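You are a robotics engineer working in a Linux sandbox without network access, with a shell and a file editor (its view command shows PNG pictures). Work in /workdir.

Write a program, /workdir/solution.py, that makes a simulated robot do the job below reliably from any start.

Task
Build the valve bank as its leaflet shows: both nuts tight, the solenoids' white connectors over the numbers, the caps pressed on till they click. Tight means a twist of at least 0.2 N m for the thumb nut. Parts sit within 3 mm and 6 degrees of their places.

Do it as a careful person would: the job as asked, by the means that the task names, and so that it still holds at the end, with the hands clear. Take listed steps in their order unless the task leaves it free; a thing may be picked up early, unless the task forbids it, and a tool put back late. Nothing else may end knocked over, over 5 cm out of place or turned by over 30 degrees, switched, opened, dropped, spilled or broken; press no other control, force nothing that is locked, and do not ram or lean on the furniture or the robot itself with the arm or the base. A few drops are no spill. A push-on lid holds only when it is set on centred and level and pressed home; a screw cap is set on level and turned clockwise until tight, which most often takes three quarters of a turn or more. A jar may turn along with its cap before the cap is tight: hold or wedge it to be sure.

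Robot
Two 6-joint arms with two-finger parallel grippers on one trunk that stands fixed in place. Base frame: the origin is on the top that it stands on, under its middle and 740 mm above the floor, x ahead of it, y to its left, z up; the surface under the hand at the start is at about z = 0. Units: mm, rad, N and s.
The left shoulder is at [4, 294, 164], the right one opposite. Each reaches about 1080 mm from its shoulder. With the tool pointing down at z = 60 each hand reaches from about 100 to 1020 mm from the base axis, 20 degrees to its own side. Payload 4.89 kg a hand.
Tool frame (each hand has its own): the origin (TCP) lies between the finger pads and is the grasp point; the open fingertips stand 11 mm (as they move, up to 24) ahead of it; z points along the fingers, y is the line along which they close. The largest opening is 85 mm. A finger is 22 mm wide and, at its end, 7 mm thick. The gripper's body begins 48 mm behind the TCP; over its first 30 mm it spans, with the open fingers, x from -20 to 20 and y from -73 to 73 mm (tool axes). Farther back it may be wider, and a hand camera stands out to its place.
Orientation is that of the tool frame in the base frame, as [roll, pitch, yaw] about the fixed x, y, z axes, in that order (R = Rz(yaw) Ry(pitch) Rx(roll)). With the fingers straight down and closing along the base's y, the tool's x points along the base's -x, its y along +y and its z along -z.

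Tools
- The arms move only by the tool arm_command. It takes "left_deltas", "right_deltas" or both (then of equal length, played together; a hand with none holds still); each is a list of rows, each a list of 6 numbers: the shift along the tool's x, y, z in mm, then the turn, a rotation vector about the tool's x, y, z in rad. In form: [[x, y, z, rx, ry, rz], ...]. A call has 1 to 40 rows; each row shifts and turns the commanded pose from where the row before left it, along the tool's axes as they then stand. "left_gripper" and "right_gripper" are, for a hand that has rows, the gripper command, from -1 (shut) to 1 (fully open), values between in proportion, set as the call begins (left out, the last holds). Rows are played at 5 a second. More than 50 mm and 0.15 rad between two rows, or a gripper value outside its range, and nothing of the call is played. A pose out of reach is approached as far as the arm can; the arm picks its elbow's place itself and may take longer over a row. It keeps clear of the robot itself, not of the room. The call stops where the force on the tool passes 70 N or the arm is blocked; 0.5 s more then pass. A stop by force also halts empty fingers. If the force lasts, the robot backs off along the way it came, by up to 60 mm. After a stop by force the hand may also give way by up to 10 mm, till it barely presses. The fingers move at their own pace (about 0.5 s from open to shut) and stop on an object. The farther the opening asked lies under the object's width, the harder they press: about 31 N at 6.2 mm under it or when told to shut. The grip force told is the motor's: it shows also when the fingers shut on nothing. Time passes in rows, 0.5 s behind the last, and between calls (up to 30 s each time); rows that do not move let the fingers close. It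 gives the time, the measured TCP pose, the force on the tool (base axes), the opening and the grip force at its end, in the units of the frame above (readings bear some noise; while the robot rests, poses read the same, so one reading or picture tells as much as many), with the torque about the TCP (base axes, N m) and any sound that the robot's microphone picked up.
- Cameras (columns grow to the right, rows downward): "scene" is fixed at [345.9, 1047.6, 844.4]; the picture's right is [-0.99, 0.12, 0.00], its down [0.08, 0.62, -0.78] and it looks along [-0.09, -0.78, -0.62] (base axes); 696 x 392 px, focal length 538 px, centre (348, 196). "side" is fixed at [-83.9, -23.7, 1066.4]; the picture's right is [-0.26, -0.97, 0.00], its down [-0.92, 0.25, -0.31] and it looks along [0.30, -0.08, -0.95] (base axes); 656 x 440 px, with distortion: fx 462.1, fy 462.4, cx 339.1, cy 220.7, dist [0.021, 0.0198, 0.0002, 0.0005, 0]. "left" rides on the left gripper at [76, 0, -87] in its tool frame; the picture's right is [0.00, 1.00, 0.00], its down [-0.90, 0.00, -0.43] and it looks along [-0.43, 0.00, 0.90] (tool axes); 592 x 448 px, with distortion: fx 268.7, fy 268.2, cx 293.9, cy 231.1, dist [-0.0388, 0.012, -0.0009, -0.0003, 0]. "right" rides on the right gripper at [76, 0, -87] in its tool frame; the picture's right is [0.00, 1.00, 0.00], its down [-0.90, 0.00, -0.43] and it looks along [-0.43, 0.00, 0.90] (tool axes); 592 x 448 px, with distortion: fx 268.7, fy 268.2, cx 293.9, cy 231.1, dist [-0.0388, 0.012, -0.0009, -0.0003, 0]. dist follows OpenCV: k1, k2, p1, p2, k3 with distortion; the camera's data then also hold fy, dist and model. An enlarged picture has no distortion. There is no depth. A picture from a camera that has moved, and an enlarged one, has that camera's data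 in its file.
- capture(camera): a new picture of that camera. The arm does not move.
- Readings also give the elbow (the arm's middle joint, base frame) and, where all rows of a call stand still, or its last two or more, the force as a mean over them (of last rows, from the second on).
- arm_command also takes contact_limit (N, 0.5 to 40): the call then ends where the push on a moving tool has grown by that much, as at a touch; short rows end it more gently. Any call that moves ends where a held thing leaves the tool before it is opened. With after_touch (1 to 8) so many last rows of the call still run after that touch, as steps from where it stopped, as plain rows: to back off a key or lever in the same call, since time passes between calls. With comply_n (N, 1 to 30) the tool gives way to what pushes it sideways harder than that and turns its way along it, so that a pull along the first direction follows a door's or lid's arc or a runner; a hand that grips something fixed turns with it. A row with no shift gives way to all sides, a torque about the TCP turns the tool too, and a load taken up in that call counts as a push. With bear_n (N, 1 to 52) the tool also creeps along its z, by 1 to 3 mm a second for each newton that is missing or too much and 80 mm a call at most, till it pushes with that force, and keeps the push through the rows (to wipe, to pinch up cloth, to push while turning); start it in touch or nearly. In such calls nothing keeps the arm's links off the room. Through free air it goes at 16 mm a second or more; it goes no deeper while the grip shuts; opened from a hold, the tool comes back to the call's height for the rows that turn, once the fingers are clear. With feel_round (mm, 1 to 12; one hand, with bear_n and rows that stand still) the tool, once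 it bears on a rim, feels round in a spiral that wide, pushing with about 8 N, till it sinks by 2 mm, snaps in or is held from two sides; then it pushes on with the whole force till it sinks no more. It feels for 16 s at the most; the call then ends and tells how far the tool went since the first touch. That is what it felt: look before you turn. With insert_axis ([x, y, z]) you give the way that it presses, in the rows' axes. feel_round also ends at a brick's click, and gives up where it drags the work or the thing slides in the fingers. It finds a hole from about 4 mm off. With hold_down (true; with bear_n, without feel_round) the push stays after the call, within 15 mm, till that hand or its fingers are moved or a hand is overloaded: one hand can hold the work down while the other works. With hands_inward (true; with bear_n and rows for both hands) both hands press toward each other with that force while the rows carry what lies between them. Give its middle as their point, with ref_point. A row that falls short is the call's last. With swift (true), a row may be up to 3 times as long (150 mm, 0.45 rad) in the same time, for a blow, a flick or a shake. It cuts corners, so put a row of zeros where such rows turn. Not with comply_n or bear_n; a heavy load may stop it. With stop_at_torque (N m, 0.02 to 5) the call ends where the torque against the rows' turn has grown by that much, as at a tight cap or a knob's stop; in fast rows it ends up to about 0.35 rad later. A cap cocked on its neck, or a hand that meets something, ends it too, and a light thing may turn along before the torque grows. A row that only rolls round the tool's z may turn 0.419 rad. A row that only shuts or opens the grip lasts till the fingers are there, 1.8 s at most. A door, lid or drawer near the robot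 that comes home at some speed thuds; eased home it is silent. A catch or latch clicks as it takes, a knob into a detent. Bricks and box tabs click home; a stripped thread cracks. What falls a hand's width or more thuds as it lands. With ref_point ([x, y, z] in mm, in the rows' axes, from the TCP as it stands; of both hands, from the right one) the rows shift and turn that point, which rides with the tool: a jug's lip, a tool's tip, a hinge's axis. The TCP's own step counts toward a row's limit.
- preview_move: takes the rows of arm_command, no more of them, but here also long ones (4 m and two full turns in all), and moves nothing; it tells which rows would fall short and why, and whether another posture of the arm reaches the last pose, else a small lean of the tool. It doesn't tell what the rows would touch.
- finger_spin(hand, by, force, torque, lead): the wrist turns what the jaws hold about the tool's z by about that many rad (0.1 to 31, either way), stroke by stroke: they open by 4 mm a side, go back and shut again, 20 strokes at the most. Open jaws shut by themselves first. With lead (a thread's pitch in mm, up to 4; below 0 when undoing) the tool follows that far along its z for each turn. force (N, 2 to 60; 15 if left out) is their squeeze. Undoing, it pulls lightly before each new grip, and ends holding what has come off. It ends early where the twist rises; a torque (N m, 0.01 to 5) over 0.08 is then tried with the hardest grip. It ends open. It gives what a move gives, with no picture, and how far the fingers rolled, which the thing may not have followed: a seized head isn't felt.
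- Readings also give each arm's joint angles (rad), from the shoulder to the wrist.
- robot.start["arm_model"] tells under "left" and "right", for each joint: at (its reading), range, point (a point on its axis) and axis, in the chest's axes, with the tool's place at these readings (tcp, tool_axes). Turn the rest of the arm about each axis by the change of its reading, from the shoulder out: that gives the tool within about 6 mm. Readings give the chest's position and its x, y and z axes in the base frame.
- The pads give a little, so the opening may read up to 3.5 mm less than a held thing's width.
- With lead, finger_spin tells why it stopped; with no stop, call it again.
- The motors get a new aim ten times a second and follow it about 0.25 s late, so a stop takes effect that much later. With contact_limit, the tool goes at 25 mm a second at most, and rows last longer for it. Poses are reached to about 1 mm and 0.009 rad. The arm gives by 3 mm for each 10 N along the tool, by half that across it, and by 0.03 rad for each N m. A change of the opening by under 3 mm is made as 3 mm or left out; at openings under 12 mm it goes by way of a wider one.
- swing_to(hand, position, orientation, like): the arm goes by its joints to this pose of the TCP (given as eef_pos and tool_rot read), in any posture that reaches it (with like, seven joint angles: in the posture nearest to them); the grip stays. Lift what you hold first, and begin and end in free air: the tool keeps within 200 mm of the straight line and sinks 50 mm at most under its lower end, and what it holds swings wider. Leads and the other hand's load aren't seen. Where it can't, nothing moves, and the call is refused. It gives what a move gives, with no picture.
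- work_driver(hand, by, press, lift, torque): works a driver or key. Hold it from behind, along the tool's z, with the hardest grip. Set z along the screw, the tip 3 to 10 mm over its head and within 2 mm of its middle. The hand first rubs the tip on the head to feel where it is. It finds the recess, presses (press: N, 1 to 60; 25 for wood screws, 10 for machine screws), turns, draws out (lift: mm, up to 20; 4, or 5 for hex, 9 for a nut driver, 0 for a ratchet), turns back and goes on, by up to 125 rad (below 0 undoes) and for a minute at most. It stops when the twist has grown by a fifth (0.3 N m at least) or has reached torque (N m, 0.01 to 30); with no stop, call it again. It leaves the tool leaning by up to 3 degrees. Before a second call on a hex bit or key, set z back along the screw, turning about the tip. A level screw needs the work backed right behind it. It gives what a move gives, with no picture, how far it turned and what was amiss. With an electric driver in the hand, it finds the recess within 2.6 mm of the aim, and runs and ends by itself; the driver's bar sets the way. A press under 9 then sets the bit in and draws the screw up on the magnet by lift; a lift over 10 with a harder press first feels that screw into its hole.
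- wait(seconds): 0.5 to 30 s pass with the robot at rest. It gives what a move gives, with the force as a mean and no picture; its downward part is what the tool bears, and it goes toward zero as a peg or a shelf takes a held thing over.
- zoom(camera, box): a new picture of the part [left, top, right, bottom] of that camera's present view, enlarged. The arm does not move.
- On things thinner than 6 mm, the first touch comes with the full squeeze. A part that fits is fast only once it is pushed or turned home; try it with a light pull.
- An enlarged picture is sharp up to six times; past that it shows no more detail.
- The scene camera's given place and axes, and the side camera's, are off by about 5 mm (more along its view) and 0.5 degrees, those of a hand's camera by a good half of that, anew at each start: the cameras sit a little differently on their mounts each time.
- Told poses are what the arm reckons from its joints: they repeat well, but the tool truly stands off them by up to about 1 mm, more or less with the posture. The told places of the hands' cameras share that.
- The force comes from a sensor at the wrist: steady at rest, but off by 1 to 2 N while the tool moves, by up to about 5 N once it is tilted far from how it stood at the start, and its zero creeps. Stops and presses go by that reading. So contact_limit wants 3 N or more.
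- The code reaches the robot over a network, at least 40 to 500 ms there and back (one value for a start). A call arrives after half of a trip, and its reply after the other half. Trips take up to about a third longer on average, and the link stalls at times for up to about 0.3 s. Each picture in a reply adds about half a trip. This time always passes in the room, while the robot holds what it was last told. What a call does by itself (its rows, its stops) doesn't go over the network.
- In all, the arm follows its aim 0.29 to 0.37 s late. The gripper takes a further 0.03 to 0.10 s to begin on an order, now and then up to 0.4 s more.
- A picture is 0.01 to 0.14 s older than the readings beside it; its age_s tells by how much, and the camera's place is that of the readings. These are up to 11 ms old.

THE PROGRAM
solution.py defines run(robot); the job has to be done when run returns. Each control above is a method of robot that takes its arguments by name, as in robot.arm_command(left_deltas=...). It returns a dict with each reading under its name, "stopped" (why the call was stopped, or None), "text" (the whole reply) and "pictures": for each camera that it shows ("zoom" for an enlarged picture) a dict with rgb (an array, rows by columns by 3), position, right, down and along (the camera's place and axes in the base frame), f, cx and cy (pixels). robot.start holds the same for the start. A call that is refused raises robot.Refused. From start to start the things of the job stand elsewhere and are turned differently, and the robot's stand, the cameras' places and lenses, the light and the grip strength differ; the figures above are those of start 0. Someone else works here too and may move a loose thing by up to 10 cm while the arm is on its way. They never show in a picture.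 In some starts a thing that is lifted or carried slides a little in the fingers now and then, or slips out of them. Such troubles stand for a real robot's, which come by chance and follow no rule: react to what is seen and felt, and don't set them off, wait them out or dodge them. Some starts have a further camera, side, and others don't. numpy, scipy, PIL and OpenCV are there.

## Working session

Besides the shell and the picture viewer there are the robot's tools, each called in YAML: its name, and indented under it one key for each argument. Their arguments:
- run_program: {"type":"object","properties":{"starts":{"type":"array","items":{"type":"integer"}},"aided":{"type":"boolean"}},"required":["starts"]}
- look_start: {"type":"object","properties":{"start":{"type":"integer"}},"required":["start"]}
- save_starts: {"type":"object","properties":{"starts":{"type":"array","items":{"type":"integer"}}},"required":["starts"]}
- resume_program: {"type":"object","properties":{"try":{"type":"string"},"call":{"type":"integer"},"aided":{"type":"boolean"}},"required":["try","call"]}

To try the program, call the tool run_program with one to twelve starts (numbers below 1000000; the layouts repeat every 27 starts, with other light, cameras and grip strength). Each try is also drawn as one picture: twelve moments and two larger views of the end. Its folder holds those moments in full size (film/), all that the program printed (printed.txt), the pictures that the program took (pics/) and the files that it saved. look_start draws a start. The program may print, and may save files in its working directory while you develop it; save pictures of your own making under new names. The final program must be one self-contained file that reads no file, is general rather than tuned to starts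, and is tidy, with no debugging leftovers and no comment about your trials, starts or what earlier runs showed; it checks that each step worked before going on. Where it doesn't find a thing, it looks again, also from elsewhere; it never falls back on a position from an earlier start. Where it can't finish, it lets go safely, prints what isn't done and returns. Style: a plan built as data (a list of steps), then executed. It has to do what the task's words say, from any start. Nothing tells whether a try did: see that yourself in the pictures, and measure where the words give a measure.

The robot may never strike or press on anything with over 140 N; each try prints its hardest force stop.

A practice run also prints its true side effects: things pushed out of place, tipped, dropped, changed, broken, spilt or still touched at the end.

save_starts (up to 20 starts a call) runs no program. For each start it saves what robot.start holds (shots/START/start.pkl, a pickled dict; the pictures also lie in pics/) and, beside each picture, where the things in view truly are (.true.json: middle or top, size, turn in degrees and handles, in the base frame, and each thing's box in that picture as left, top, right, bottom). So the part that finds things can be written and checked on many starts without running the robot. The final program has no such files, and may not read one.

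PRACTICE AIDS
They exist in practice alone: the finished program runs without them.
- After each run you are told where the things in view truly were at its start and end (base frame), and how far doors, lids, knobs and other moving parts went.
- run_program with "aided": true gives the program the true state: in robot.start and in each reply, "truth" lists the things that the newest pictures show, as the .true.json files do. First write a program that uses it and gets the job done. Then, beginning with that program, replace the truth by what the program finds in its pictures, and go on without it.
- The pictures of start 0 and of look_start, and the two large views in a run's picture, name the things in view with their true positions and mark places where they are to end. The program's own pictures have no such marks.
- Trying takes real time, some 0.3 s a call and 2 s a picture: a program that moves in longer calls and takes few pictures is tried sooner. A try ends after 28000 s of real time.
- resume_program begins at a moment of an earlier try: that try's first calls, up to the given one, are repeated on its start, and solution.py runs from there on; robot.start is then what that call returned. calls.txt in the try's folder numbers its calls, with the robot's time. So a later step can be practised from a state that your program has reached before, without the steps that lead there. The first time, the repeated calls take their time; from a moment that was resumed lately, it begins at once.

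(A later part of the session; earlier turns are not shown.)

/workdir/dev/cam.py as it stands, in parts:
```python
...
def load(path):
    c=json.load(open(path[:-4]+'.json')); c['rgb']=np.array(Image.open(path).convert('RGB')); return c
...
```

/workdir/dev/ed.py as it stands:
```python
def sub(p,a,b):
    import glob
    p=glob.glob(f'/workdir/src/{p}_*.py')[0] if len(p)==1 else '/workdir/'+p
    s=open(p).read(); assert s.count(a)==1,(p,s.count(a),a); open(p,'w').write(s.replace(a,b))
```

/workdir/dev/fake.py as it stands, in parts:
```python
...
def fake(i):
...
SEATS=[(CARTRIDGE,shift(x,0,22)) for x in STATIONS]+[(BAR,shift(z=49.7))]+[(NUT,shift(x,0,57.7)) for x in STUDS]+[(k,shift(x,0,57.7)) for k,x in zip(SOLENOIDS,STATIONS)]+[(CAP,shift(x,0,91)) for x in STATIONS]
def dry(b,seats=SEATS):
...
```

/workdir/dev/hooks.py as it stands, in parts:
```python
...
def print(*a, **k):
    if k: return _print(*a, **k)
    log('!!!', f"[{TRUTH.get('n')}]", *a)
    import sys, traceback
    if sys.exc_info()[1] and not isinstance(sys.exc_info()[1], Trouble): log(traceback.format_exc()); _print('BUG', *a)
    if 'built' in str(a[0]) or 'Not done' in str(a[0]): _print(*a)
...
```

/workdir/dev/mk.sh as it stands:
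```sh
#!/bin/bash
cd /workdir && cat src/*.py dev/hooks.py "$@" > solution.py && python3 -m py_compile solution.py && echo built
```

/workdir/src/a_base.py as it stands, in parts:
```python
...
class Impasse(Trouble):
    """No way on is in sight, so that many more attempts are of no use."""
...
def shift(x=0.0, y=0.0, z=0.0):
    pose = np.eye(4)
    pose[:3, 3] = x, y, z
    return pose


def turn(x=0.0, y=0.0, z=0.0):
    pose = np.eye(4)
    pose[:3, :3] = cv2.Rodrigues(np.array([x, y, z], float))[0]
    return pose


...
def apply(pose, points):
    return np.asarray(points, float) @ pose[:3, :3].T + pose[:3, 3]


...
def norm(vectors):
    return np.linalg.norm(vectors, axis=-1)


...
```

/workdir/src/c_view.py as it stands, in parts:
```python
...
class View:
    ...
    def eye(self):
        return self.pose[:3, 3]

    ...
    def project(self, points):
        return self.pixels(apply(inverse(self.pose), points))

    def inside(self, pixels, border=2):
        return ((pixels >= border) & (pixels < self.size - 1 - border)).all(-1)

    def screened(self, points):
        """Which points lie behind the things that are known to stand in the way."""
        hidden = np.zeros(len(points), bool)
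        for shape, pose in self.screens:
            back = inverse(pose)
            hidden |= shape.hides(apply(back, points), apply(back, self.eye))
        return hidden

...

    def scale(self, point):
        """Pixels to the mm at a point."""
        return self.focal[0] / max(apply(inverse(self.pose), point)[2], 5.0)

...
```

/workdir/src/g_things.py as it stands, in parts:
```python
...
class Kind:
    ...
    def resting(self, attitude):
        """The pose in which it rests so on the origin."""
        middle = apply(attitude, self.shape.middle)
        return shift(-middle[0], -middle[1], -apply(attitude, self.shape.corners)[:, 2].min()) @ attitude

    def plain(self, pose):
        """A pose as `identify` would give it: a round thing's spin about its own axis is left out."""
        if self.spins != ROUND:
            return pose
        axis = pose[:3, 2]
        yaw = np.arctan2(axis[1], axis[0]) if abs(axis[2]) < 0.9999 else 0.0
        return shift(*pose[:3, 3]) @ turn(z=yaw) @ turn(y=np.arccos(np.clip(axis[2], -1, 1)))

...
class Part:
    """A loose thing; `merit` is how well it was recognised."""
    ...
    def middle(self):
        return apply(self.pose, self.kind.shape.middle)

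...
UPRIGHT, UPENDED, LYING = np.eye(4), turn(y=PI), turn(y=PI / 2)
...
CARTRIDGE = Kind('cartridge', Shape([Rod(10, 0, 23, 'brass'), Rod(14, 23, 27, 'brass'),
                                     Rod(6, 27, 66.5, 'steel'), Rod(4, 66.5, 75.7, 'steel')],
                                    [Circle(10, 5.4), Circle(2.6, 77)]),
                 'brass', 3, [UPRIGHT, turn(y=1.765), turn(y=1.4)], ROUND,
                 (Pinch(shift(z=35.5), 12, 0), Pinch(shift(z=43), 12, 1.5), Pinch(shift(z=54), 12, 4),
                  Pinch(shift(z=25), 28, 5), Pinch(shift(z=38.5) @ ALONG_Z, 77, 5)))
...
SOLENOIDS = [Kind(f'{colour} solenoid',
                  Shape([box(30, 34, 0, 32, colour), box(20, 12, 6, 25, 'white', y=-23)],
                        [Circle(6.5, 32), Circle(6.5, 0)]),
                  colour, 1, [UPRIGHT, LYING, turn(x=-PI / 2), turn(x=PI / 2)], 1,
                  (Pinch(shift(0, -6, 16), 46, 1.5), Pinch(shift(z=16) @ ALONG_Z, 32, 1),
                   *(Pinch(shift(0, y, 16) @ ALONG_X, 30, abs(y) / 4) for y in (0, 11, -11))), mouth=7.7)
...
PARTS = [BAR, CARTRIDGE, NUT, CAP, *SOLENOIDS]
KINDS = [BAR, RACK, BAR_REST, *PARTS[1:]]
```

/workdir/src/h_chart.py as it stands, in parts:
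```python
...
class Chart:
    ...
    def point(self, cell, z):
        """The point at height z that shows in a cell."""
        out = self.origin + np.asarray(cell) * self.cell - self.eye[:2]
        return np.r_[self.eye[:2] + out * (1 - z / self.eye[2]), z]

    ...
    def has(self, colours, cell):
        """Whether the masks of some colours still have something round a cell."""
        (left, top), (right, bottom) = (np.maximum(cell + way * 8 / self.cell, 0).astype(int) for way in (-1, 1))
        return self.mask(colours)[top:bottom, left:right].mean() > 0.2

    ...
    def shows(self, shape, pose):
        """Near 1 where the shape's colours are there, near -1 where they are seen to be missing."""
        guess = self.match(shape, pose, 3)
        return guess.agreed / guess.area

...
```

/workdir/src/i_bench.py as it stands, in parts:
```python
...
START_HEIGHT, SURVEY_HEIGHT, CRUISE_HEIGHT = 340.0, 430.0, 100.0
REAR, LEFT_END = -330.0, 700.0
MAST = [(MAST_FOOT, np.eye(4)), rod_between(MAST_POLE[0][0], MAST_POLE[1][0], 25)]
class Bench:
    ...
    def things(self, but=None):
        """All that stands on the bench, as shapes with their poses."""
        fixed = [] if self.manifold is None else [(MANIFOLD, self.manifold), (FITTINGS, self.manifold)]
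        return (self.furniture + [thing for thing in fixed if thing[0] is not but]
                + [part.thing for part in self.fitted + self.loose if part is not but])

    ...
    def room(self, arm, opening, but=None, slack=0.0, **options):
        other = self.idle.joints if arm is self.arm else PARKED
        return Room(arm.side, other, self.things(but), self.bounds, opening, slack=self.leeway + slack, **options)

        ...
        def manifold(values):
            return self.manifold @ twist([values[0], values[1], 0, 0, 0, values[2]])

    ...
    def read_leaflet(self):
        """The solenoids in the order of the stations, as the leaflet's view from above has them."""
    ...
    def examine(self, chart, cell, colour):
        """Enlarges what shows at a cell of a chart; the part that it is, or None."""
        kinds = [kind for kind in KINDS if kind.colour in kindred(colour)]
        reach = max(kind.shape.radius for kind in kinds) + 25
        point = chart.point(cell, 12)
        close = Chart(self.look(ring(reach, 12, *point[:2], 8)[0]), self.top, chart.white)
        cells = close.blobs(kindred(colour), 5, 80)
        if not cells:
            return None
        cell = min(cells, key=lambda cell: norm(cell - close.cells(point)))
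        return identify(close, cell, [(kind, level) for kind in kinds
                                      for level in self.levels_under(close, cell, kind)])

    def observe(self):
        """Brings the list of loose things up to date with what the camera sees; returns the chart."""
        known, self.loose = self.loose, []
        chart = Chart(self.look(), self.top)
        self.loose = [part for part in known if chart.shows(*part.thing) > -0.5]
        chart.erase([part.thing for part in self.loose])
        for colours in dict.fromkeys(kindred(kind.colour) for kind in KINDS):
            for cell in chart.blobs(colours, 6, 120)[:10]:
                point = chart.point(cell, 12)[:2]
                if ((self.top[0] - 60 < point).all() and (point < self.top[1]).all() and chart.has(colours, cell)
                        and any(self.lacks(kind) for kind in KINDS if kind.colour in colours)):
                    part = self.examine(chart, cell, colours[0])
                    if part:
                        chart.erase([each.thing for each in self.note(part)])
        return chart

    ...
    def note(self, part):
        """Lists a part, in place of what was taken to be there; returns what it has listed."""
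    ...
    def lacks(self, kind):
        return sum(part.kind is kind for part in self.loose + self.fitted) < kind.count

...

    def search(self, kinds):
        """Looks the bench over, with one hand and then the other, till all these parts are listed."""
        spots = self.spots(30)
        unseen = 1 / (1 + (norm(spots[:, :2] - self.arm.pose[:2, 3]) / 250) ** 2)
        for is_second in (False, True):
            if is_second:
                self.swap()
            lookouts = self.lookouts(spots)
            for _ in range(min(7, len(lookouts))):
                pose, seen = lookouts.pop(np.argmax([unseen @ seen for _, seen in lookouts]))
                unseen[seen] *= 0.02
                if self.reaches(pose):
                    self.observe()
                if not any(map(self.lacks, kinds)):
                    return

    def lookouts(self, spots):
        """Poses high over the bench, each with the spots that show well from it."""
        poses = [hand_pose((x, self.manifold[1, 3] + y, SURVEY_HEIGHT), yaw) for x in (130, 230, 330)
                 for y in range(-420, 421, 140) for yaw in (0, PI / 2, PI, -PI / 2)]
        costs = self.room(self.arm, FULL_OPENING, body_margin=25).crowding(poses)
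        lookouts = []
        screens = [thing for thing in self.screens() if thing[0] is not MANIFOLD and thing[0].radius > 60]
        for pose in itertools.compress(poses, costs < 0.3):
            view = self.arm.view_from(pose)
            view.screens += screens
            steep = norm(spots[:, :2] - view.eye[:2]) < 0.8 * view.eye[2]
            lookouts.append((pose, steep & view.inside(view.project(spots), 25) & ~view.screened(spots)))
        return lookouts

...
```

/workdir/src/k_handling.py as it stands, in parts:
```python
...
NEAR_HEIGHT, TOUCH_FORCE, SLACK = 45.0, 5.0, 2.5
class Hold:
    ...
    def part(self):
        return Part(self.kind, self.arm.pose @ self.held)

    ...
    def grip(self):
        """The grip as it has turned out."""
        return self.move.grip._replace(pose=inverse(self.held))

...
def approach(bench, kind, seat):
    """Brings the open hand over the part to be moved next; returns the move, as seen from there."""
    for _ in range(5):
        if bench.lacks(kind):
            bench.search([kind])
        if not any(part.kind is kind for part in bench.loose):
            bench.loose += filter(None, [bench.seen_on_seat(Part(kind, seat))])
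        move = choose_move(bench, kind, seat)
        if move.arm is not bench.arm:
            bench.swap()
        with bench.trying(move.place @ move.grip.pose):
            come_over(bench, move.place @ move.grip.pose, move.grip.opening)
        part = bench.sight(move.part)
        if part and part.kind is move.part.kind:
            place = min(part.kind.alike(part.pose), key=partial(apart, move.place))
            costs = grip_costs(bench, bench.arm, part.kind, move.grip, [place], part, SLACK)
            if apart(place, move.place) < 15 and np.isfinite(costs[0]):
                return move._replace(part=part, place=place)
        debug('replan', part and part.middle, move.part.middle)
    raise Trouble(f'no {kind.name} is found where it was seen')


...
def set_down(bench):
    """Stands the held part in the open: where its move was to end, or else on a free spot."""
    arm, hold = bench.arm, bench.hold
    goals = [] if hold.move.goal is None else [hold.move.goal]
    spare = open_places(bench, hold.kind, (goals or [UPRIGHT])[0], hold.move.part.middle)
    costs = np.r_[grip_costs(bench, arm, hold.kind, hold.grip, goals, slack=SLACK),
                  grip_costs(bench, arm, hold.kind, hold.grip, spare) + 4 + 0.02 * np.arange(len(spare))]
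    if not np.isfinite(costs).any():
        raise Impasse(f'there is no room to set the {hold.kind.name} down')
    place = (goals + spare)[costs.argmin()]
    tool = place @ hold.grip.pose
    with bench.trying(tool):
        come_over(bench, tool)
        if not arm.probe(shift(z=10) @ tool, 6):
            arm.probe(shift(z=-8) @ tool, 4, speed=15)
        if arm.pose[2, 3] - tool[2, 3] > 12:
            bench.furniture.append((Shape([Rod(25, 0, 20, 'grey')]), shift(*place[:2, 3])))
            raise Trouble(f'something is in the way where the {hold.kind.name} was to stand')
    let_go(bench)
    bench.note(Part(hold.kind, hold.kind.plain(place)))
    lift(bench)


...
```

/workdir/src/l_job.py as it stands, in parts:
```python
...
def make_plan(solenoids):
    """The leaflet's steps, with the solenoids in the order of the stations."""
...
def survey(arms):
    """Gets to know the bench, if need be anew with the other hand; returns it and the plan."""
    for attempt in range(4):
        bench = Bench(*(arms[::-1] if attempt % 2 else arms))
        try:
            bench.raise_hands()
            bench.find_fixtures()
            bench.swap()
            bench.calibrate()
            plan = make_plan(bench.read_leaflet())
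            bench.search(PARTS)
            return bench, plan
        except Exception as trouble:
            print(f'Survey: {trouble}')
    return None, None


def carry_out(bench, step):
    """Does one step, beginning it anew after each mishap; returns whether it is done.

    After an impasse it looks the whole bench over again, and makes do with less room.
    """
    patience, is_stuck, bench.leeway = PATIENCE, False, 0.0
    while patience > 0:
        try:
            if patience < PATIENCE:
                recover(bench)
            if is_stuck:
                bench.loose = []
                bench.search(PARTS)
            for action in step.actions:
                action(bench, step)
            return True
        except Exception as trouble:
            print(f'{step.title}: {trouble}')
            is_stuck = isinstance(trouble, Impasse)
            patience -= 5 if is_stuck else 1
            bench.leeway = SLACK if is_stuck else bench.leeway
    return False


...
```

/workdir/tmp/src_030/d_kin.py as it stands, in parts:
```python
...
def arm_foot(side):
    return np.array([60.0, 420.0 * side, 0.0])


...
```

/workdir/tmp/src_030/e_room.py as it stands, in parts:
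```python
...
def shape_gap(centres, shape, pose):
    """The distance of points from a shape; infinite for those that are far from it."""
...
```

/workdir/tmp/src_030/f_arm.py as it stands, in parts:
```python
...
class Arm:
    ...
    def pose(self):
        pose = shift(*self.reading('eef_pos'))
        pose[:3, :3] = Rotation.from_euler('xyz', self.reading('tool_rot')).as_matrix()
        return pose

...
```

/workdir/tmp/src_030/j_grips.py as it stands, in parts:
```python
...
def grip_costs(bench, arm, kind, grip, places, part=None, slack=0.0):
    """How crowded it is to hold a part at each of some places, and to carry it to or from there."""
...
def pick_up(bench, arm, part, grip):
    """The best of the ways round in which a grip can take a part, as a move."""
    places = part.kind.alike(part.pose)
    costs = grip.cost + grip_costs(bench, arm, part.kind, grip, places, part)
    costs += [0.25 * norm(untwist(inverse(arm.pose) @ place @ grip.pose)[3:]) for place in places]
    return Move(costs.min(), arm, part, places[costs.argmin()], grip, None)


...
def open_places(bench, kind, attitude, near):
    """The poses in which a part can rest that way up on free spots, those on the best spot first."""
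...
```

View /workdir/tmp/b.png

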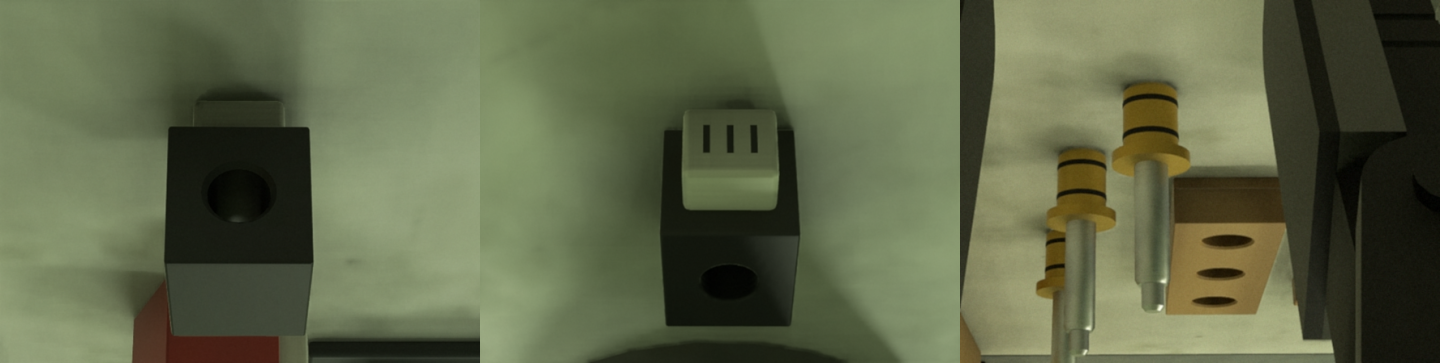

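```bash
cd /workdir; tail -22 runs/031_start6/log.txt | grep -v -E "^\s+(File|\^|~)" | cut -c1-170; grep -B3 -A8 "id 58 " runs/030_start17/log.txt | cut -c1-190; cat > tmp/l1.py <<'E'
import pickle,glob,sys,numpy as np
last=None
for f in sorted(glob.glob(f'runs/{sys.argv[1]}/*.pkl'),key=lambda f:f[-7:]):
    d=pickle.load(open(f,'rb'))
    L=sorted(f"{sol[0][1][3] if sol[0][0]=='Rod' else sol[0][1][2]}{len(sol)}@{p[0,3]:.0f},{p[1,3]:.0f}" for sol,p in d['view']['screens'] if (sol[0][1][3] if sol[0][0]=='Rod' else sol[0][1][2]) in('brass','tan'))
    L=[x.split('@')[0] for x in L]
    if L!=last and 'gripped' not in f: print(f.split('/')[-1],L); last=L
E
python3 tmp/l1.py 031_start6; python3 tmp/l1.py 031_start0
```

```text
  266 id 28 brass [346.  58.] -> None
  271 id 29 brass [ 424. -393.] -> ('thumb nut', array([ 426.7, -389.3,    9. ]), 0, 0, 1.17)
  278 [126] near030 right thumb nut w 25 lean 0.70 relay [ 427.1 -388.6    0. ] fit [0.5 0.7] s 0.73 dz 0.0 true [-0.1 -0.4 -0. ] 23.0 0
  284 [131] gripped031 w 25.2 g 35.5 fit [0.3 1.1] s 0.74 off [-0.6  0.3  0.5] slide [ 1.7 -2.2] -0.4 s 0.80 true [-0.3 -1.6 -0. ] 23.0 1
  311   [138] stopped in row 6 (right hand): TOUCH 
  313 === lying thumb nut
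  314 !!! [140] flip failed min() iterable argument is empty
  314 Traceback (most recent call last):
    part = relay_to(bench, part, [UPENDED])
    move = min(moves, key=lambda m: m.cost + 3 * (m.arm is not bench.arm))
ValueError: min() iterable argument is empty

  336 id 32 brass [ 287. -504.] -> ('cap', array([ 288.1, -508. ,    9.5]), 90, 113, 1.15)
  341 id 33 red [ 348. -275.] -> ('red solenoid', array([ 324.2, -265.2,   16. ]), 0, -114, 1.37)
  344 [151] mouth034 red solenoid facing 0.67 contrast 0.08 true [ 0.8  0.2 -0. ] -114.0 0
  350 [153] near035 left red solenoid w 30 lean 0.52 relay [ 330.1 -267.7    0. ] fit [ 0.4 -0.1] s 0.91 dz -0.0 true [ 0.4  0.2 -0. ] -114.0 0
  358 [158] gripped036 w 30.0 g 35.7 fit [ 0.7 -0.7] s 0.89 off [-0.8 -0.3 -0.7] slide [0.1 0.3] 0.8 s 0.92 true [-0.3 -0.  -0. ] -114.0 0
  384   [164] stopped in row 38 (left hand): TOUCH 
  384 !!! [164] flip failed something is in the way where the red solenoid was to stand
  426   [173] stopped in row 6 (left hand): TOUCH 
  903 [356]    left -0.8 tcp [247.8 -50.1  89.3] F [-0.9, -0.5, 6.2] Tz 0.02 w 45.9 g 33.5 q5 -0.79
  911 [359] confirm057 [ 0.09  1.71 -0.19] yaw -0.3 s 0.93 173 true [ 0.4 -0.1  0.3] -90.0 0
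  911 [359] === DONE red solenoid onto station 1 t 626.9
  931 id 58 black [ 183. -489.] -> None
  941 [367] near059 right black solenoid w 30 lean 0.52 relay [ 184.4 -489.6   -0. ] fit [-0.1 -0.3] s 0.79 dz -0.0 true [ 0.3 -0.6  0. ] 62.0 0
  954 [374] gripped060 w 30.0 g 33.5 fit [-0.3  0.1] s 0.88 off [0.2 0.1 0.5] slide [0.1 0. ] 0.3 s 0.87 true [ 0.5  0.1 -0. ] 62.0 0
 1004   [381] stopped in row 7 (right hand): TOUCH 
 1014 id 61 black [135.  96.] -> ('black solenoid', array([147.2,  96.2,  16. ]), 0, 90, 1.33)
 1021 [390] near062 right black solenoid w 30 lean 0.00  [140.9  96.3   0. ] fit [-0.3  0.1] s 0.83 dz -0.0 true [ 0.1 -0.3  0. ] 90.0 0
 1029 [395] gripped063 w 30.0 g 34.0 fit [-0.1  0. ] s 0.80 off [-0.  -0.  -0.2] slide [-0.5  0.9] -0.5 s 0.83 true [ 0.2  0.  -0. ] 90.0 0
 1053 [400] gauge064 w 30.0 still 0.09 of 76 med 0.73 slide [-0.3 -1.5] -1.7 s 0.51 true [-0.9 -0.5 -3.4] -90.0 4
 1053 !!! [400] black solenoid onto station 2: the black solenoid has slid in the fingers
id000.pkl ['brass7']
id001.pkl ['brass7', 'tan3']
id002.pkl ['brass7', 'tan1', 'tan3']
id003.pkl ['brass3', 'brass7', 'tan1', 'tan3']
id004.pkl ['brass3', 'brass3', 'brass7', 'tan1', 'tan3']
id006.pkl ['brass3', 'brass3', 'brass4', 'brass7', 'tan1', 'tan3']
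id009.pkl ['brass3', 'brass3', 'brass4', 'brass4', 'brass7', 'tan1', 'tan3']
id010.pkl ['brass3', 'brass3', 'brass4', 'brass4', 'brass4', 'brass7', 'tan1', 'tan3']
id013.pkl ['brass3', 'brass3', 'brass4', 'brass4', 'brass7', 'tan1', 'tan3']
id017.pkl ['brass3', 'brass3', 'brass4', 'brass7', 'tan1', 'tan3']
id021.pkl ['brass3', 'brass3', 'brass4', 'brass4', 'brass7', 'tan1', 'tan3']
id027.pkl ['brass3', 'brass3', 'brass4', 'brass7', 'tan1', 'tan3']
id029.pkl ['brass3', 'brass4', 'brass7', 'tan1', 'tan3']
id032.pkl ['brass3', 'brass3', 'brass4', 'brass7', 'tan1', 'tan3']
id000.pkl ['brass7']
id001.pkl ['brass7', 'tan3']
id002.pkl ['brass7', 'tan1', 'tan3']
id003.pkl ['brass4', 'brass7', 'tan1', 'tan3']
id004.pkl ['brass3', 'brass4', 'brass7', 'tan1', 'tan3']
id005.pkl ['brass3', 'brass3', 'brass4', 'brass7', 'tan1', 'tan3']
id007.pkl ['brass3', 'brass3', 'brass4', 'brass4', 'brass7', 'tan1', 'tan3']
id010.pkl ['brass3', 'brass3', 'brass4', 'brass4', 'brass4', 'brass7', 'tan1', 'tan3']
id017.pkl ['brass3', 'brass3', 'brass4', 'brass7', 'tan1', 'tan3']
id028.pkl ['brass3', 'brass3', 'brass4', 'brass4', 'brass7', 'tan1', 'tan3']
id029.pkl ['brass3', 'brass3', 'brass4', 'brass4', 'brass4', 'brass7', 'tan1', 'tan3']
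id032.pkl ['brass3', 'brass3', 'brass4', 'brass7', 'tan1', 'tan3']
id037.pkl ['brass3', 'brass3', 'brass4', 'brass4', 'brass7', 'tan1', 'tan3']
id038.pkl ['brass3', 'brass3', 'brass4', 'brass4', 'brass4', 'brass7', 'tan1', 'tan3']
id050.pkl ['brass3', 'brass3', 'brass4', 'brass4', 'brass7', 'tan1', 'tan3']
id058.pkl ['brass3', 'brass3', 'brass4', 'brass7', 'tan1', 'tan3']
id063.pkl ['brass3', 'brass3', 'brass4', 'brass4', 'brass7', 'tan1', 'tan3']
id064.pkl ['brass3', 'brass3', 'brass4', 'brass4', 'brass4', 'brass7', 'tan1', 'tan3']
id069.pkl ['brass3', 'brass3', 'brass4', 'brass4', 'brass7', 'tan1', 'tan3']
id079.pkl ['brass3', 'brass4', 'brass7', 'tan1', 'tan3']
id082.pkl ['brass3', 'brass3', 'brass7', 'tan1', 'tan3']
```

```bash
cd /workdir; cat > tmp/e3.py <<'E'
import sys; sys.path.insert(0,'dev')
from ed import sub
sub('c','''    def scale(self, point):''','''    def slant(self, points):
        """How far from straight down (rad) the camera sees points."""
        return np.arctan2(norm(points[..., :2] - self.eye[:2]), self.eye[2] - points[..., 2])

    def scale(self, point):''')
sub('i','''            steep = norm(spots[:, :2] - view.eye[:2]) < 0.8 * view.eye[2]
            lookouts.append((pose, steep & view.inside(view.project(spots), 25) & ~view.screened(spots)))''',
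'''            shown = view.inside(view.project(spots), 25) & ~view.screened(spots)
            lookouts.append((pose, shown & (view.slant(spots) < 0.69)))''')
sub('i','''        self.loose = [part for part in known if chart.shows(*part.thing) > -0.5]
''','''        self.loose = [part for part in known
                      if chart.view.slant(part.middle) > MOST_SLANT or chart.shows(*part.thing) > -0.5]
''')
sub('i','''                point = chart.point(cell, 12)[:2]
                if ((self.top[0] - 60 < point).all() and (point < self.top[1]).all() and chart.has(colours, cell)
                        and any(self.lacks(kind) for kind in KINDS if kind.colour in colours)):
''','''                point = chart.point(cell, 12)
                is_on_bench = ((self.top[0] - 60 < point[:2]) & (point[:2] < self.top[1])).all()
                if (is_on_bench and chart.view.slant(point) < MOST_SLANT and chart.has(colours, cell)
                        and any(self.lacks(kind) for kind in KINDS if kind.colour in colours)):
''')
sub('i','''REAR, LEFT_END = -330.0, 700.0''','''REAR, LEFT_END, MOST_SLANT = -330.0, 700.0, 0.85''')
sub('i','''    def search(self, kinds):
        """Looks the bench over, with one hand and then the other, till all these parts are listed."""
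        spots = self.spots(30)
        unseen = 1 / (1 + (norm(spots[:, :2] - self.arm.pose[:2, 3]) / 250) ** 2)
        for is_second in (False, True):
            if is_second:
''','''    def search(self):
        """Looks the bench over, with one hand and then the other, till all the parts are listed."""
        spots = self.spots(30)
        unseen = 1 / (1 + (norm(spots[:, :2] - self.arm.pose[:2, 3]) / 250) ** 2)
        for is_second in (False, True) if any(map(self.lacks, PARTS)) else ():
            if is_second:
''')
sub('i','''                if not any(map(self.lacks, kinds)):''','''                if not any(map(self.lacks, PARTS)):''')
sub('k','''        if bench.lacks(kind):
            bench.search([kind])
''','''        bench.search()
''')
sub('l','''            bench.search(PARTS)
            return bench, plan''','''            return bench, plan''')
sub('l','''            plan = make_plan(bench.read_leaflet())
            return bench, plan''','''            return bench, make_plan(bench.read_leaflet())''')
sub('l','''            if is_stuck:
                bench.loose = []
                bench.search(PARTS)
''','''            if is_stuck:
                bench.loose = []
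''')
sub('l','''    After an impasse it looks the whole bench over again, and makes do with less room.''','''    After an impasse all the loose things are sought afresh, and the hand makes do with less room.''')
sub('j','''    costs = grip.cost + grip_costs(bench, arm, part.kind, grip, places, part)
''','''    camera_sinks = max(-(part.pose @ grip.pose)[2, 0], 0)
    costs = grip.cost + 3 * camera_sinks + grip_costs(bench, arm, part.kind, grip, places, part)
''')
sub('k','''    """Stands the held part in the open: where its move was to end, or else on a free spot."""
    arm, hold = bench.arm, bench.hold
    goals = [] if hold.move.goal is None else [hold.move.goal]
    spare = open_places(bench, hold.kind, (goals or [UPRIGHT])[0], hold.move.part.middle)
    costs = np.r_[grip_costs(bench, arm, hold.kind, hold.grip, goals, slack=SLACK),
                  grip_costs(bench, arm, hold.kind, hold.grip, spare) + 4 + 0.02 * np.arange(len(spare))]
    if not np.isfinite(costs).any():
        raise Impasse(f'there is no room to set the {hold.kind.name} down')
    place = (goals + spare)[costs.argmin()]
''','''    """Stands the held part where its move was to end, or else on a free spot, or where it was."""
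    arm, hold = bench.arm, bench.hold
    goals = [] if hold.move.goal is None else [hold.move.goal]
    spare = open_places(bench, hold.kind, (goals or [UPRIGHT])[0], hold.move.part.middle)
    costs_of = partial(grip_costs, bench, arm, hold.kind, hold.grip)
    costs = np.r_[costs_of(goals, slack=SLACK), costs_of(spare) + 4 + 0.02 * np.arange(len(spare)),
                  costs_of([hold.move.place], slack=SLACK) + 15]
    if not np.isfinite(costs).any():
        raise Impasse(f'there is no room to set the {hold.kind.name} down')
    place = [*goals, *spare, hold.move.place][costs.argmin()]
''')
E
python3 tmp/e3.py; cat > tmp/f6.py <<'E'
# dry re-righting from random drops
exec(open('/workdir/dev/fake.py').read())
rng=np.random.default_rng(int(sys.argv[1]))
for n in range(int(sys.argv[2])):
    i=int(rng.integers(27)); b=fake(i); k=int(rng.choice([0,1,4,5,6,7,8,9,10,11])); 
    for kind,seat in SEATS[:k]:
        p=[p for p in b.loose if p.kind is kind][0]; b.loose.remove(p); b.fitted.append(Part(kind,b.manifold@seat))
    kind,seat=SEATS[k]
    ps=[p for p in b.loose if p.kind is kind]; p=ps[0]; b.loose.remove(p)
    for q in ps[1:]: b.loose.remove(q); b.fitted.append(q)
    atts=kind.attitudes[1:]+([UPENDED]*2 if kind in SOLENOIDS else [UPENDED] if kind is not CARTRIDGE else [])
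    att=atts[rng.integers(len(atts))]
    while True:
        xy=p.middle[:2]+rng.normal(size=2)*60
        P=shift(*xy)@turn(z=rng.uniform(0,6.28))@kind.resting(att)
        pts=apply(P,kind.shape.skin)
        if min(shape_gap(pts,*t).min() for t in b.things()+MAST)>2 and xy[0]>-20 and xy[1]>b.top[0,1]+25 and min(norm(xy-arm_foot(s)[:2]) for s in (1,-1))>110: break
    b.note(Part(kind,kind.plain(P)))
    print(i,kind.name,'up %.1f'%P[2,2],xy.round(),' '.join(dry(b,[SEATS[k]])),flush=True)
E
(OMP_NUM_THREADS=1 timeout 500 python3 tmp/f6.py 1 24 > tmp/o1.txt 2>&1 &  OMP_NUM_THREADS=1 timeout 500 python3 tmp/f6.py 2 24 > tmp/o2.txt 2>&1; wait); cat tmp/o1.txt tmp/o2.txt | sed -E 's/ w[0-9]+ lean//g; s/ \[ *-?[0-9]+\. +-?[0-9]+\.\]//2g' | cut -c1-200
```

```text
12 black solenoid up -1.0 [ 84. 111.] [bla 12 0.87>0.70 up 0.0 1s] | [bla 14 0.52>1.05 up 1.0 1s] bla4
25 thumb nut up 0.0 [ 292. -405.] [thu 6 0.35>0.37 up 0.7 1s] [thu 4 0.15>0.70 up 1.0 0s] thu3
1 thumb nut up 0.0 [ 237. -405.] | [thu 8 0.00>0.72 up 0.7 1s] [thu 3 0.50>0.35 up 1.0 0s] | thu7
13 thumb nut up -1.0 [  65. -231.] [thu 10 1.05>0.52 up 0.0 1s] | [thu 15 0.52>1.05 up 1.0 0s] thu2
11 black solenoid up 0.0 [ 167. -235.] | [bla 14 0.52>1.05 up 1.0 1s] bla5*
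3 cap up -1.0 [174. -23.] [cap 11 0.87>0.70 up 0.0 1s] [cap 10 0.87>0.70 up 1.0 0s] cap3
5 black solenoid up -1.0 [ 182. -511.] FAIL black solenoid
7 cap up -1.0 [ 316. -143.] [cap 14 0.52>1.05 up 0.0 2s] [cap 13 0.52>1.05 up 1.0 1s] cap3
20 cap up -1.0 [ 340. -238.] [cap 11 0.87>0.70 up 0.0 1s] [cap 12 0.52>1.05 up 1.0 1s] cap3
5 thumb nut up -1.0 [ 332. -414.] [thu 11 0.87>0.70 up 0.0 1s] [thu 8 0.87>0.70 up 1.0 0s] thu3
16 thumb nut up -1.0 [ 319. -377.] [thu 5 0.17>0.17 up -1.0 2s] [thu 10 0.87>0.70 up 0.0 1s] [thu 8 0.87>0.70 up 1.0 0s] thu3
0 cap up 0.0 [  -5. -125.] [cap 4 0.17>0.17 up 0.0 1s] [cap 12 0.52>1.05 up 1.0 1s] cap3
24 cartridge up -0.2 [314.  66.] [car 5 0.02>0.02 up -0.2 3s] [car 11 0.72>1.05 up 1.0 1s] car2
18 cap up 0.0 [ 39. -71.] | [cap 13 0.87>0.70 up 1.0 0s] cap3
12 cartridge up -0.2 [390. 330.] | [car 26 0.85>0.85 up -0.2 14s] [car 12 0.89>0.87 up 1.0 1s] car2
10 black solenoid up 0.0 [113. -86.] | [bla 12 0.52>1.05 up 1.0 1s] bla4*
16 cartridge up -0.2 [95. 68.] [car 5 0.15>0.15 up -0.2 3s] [car 10 0.89>0.87 up 1.0 1s] car2
17 cartridge up -0.2 [71. 42.] [car 13 0.72>1.05 up 1.0 1s] car3
8 cartridge up 0.2 [160. 179.] [car 7 0.53>0.87 up 1.0 1s] car2
6 green solenoid up -1.0 [  74. -141.] [gre 7 0.70>0.87 up 0.0 1s] [gre 10 0.52>1.05 up 1.0 1s] gre6*
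4 thumb nut up -1.0 [ 254. -348.] [thu 10 0.87>0.70 up 0.0 1s] [thu 10 0.52>1.05 up 1.0 0s] thu3
8 cartridge up 0.2 [83. 89.] [car 6 0.70>0.70 up 1.0 1s] car2
26 green solenoid up 0.0 [ 190. -281.] [gre 6 0.87>0.70 up 1.0 0s] gre3*
13 cap up 0.0 [ 149. -203.] [cap 4 0.35>0.35 up 0.0 2s] [cap 11 0.87>0.70 up 1.0 0s] cap3
22 thumb nut up 0.7 [ 221. -576.] [thu 5 0.55>0.55 up 0.7 1s] [thu 6 0.02>0.87 up 1.0 0s] | thu5
8 cap up -1.0 [ 247. -435.] [cap 11 1.05>0.52 up 0.0 1s] [cap 11 0.87>0.70 up 1.0 1s] cap3
5 green solenoid up 0.0 [ 302. -226.] [gre 2 0.17>0.17 up 0.0 3s] [gre 7 0.87>0.70 up 1.0 0s] gre4*
15 cap up -1.0 [ 267. -261.] [cap 11 0.87>0.70 up 0.0 1s] [cap 13 0.52>1.05 up 1.0 1s] | cap6
10 thumb nut up 0.7 [ 400. -261.] [thu 3 0.02>0.02 up 0.7 1s] [thu 5 0.15>0.70 up 1.0 0s] thu3
5 cap up -1.0 [289.  -5.] [cap 11 0.87>0.70 up 0.0 1s] [cap 13 0.52>1.05 up 1.0 1s] cap3
15 green solenoid up -1.0 [386. -81.] [gre 12 0.52>1.05 up 0.0 1s] [gre 13 0.52>1.05 up 1.0 1s] gre4
2 red solenoid up -1.0 [ 98. -77.] | [red 14 0.70>0.87 up 0.0 1s] | [red 15 0.52>1.05 up 1.0 0s] red3
2 cap up -1.0 [ 348. -286.] [cap 11 0.87>0.70 up 0.0 1s] [cap 12 0.52>1.05 up 1.0 1s] cap3
13 cartridge up -0.2 [301. 490.] [car 13 0.72>1.05 up 1.0 1s] car2
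15 red solenoid up 0.0 [  28. -129.] [red 4 0.35>0.35 up 0.0 4s] [red 11 0.52>1.05 up 1.0 1s] red4*
24 cap up -1.0 [ 293. -528.] [cap 11 0.87>0.70 up 0.0 1s] [cap 10 0.87>0.70 up 1.0 0s] cap3
10 cartridge up -0.2 [426. 256.] [car 8 0.33>0.33 up -0.2 3s] | [car 14 0.89>0.87 up 1.0 2s] | car5
12 black solenoid up 0.0 [96. 34.] [bla 10 0.70>0.87 up 0.0 3s] | [bla 13 0.70>0.87 up 1.0 0s] bla4
2 cartridge up -0.2 [53. 99.] [car 9 0.89>0.87 up 1.0 1s] car2
8 cap up 0.0 [ 335. -531.] | [cap 15 0.70>0.87 up 1.0 0s] cap3
6 cartridge up 0.2 [93. 94.] [car 6 0.70>0.70 up 1.0 1s] car2
10 cap up 0.0 [ 174. -233.] [cap 10 0.87>0.70 up 1.0 1s] cap4
6 green solenoid up 0.0 [158. -11.] [gre 4 0.00>0.00 up 0.0 2s] [gre 9 0.87>0.70 up 1.0 0s] gre5
7 green solenoid up 0.0 [ 405. -343.] [gre 7 0.87>0.70 up 1.0 0s] gre4*
22 cartridge up -0.2 [380. 416.] [car 5 0.15>0.15 up -0.2 2s] [car 11 0.89>0.87 up 1.0 1s] car2
12 cartridge up 0.2 [270.  57.] [car 9 0.35>1.05 up 1.0 1s] | car5
5 red solenoid up 0.0 [ 284. -404.] [red 2 0.17>0.17 up 0.0 2s] [red 7 0.87>0.70 up 1.0 0s] red5
Traceback (most recent call last):
  File "/workdir/tmp/f6.py", line 9, in <module>
    ps=[p for p in b.loose if p.kind is kind]; p=ps[0]; b.loose.remove(p)
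                                                 ~~^^^
IndexError: list index out of range
```

```bash
cd /workdir; cat > tmp/e4.py <<'E'
import sys; sys.path.insert(0,'dev')
from ed import sub
sub('i','''        for is_second in (False, True) if any(map(self.lacks, PARTS)) else ():''','''        for is_second in (False, True):''')
sub('k','''        bench.search()
''','''        if any(map(bench.lacks, PARTS)):
            bench.search()
''')
sub('tmp/r_flip.py',"    other = ","    bench.search()\n    other = ")
E
python3 tmp/e4.py; dev/mk.sh
```

```text
built
```

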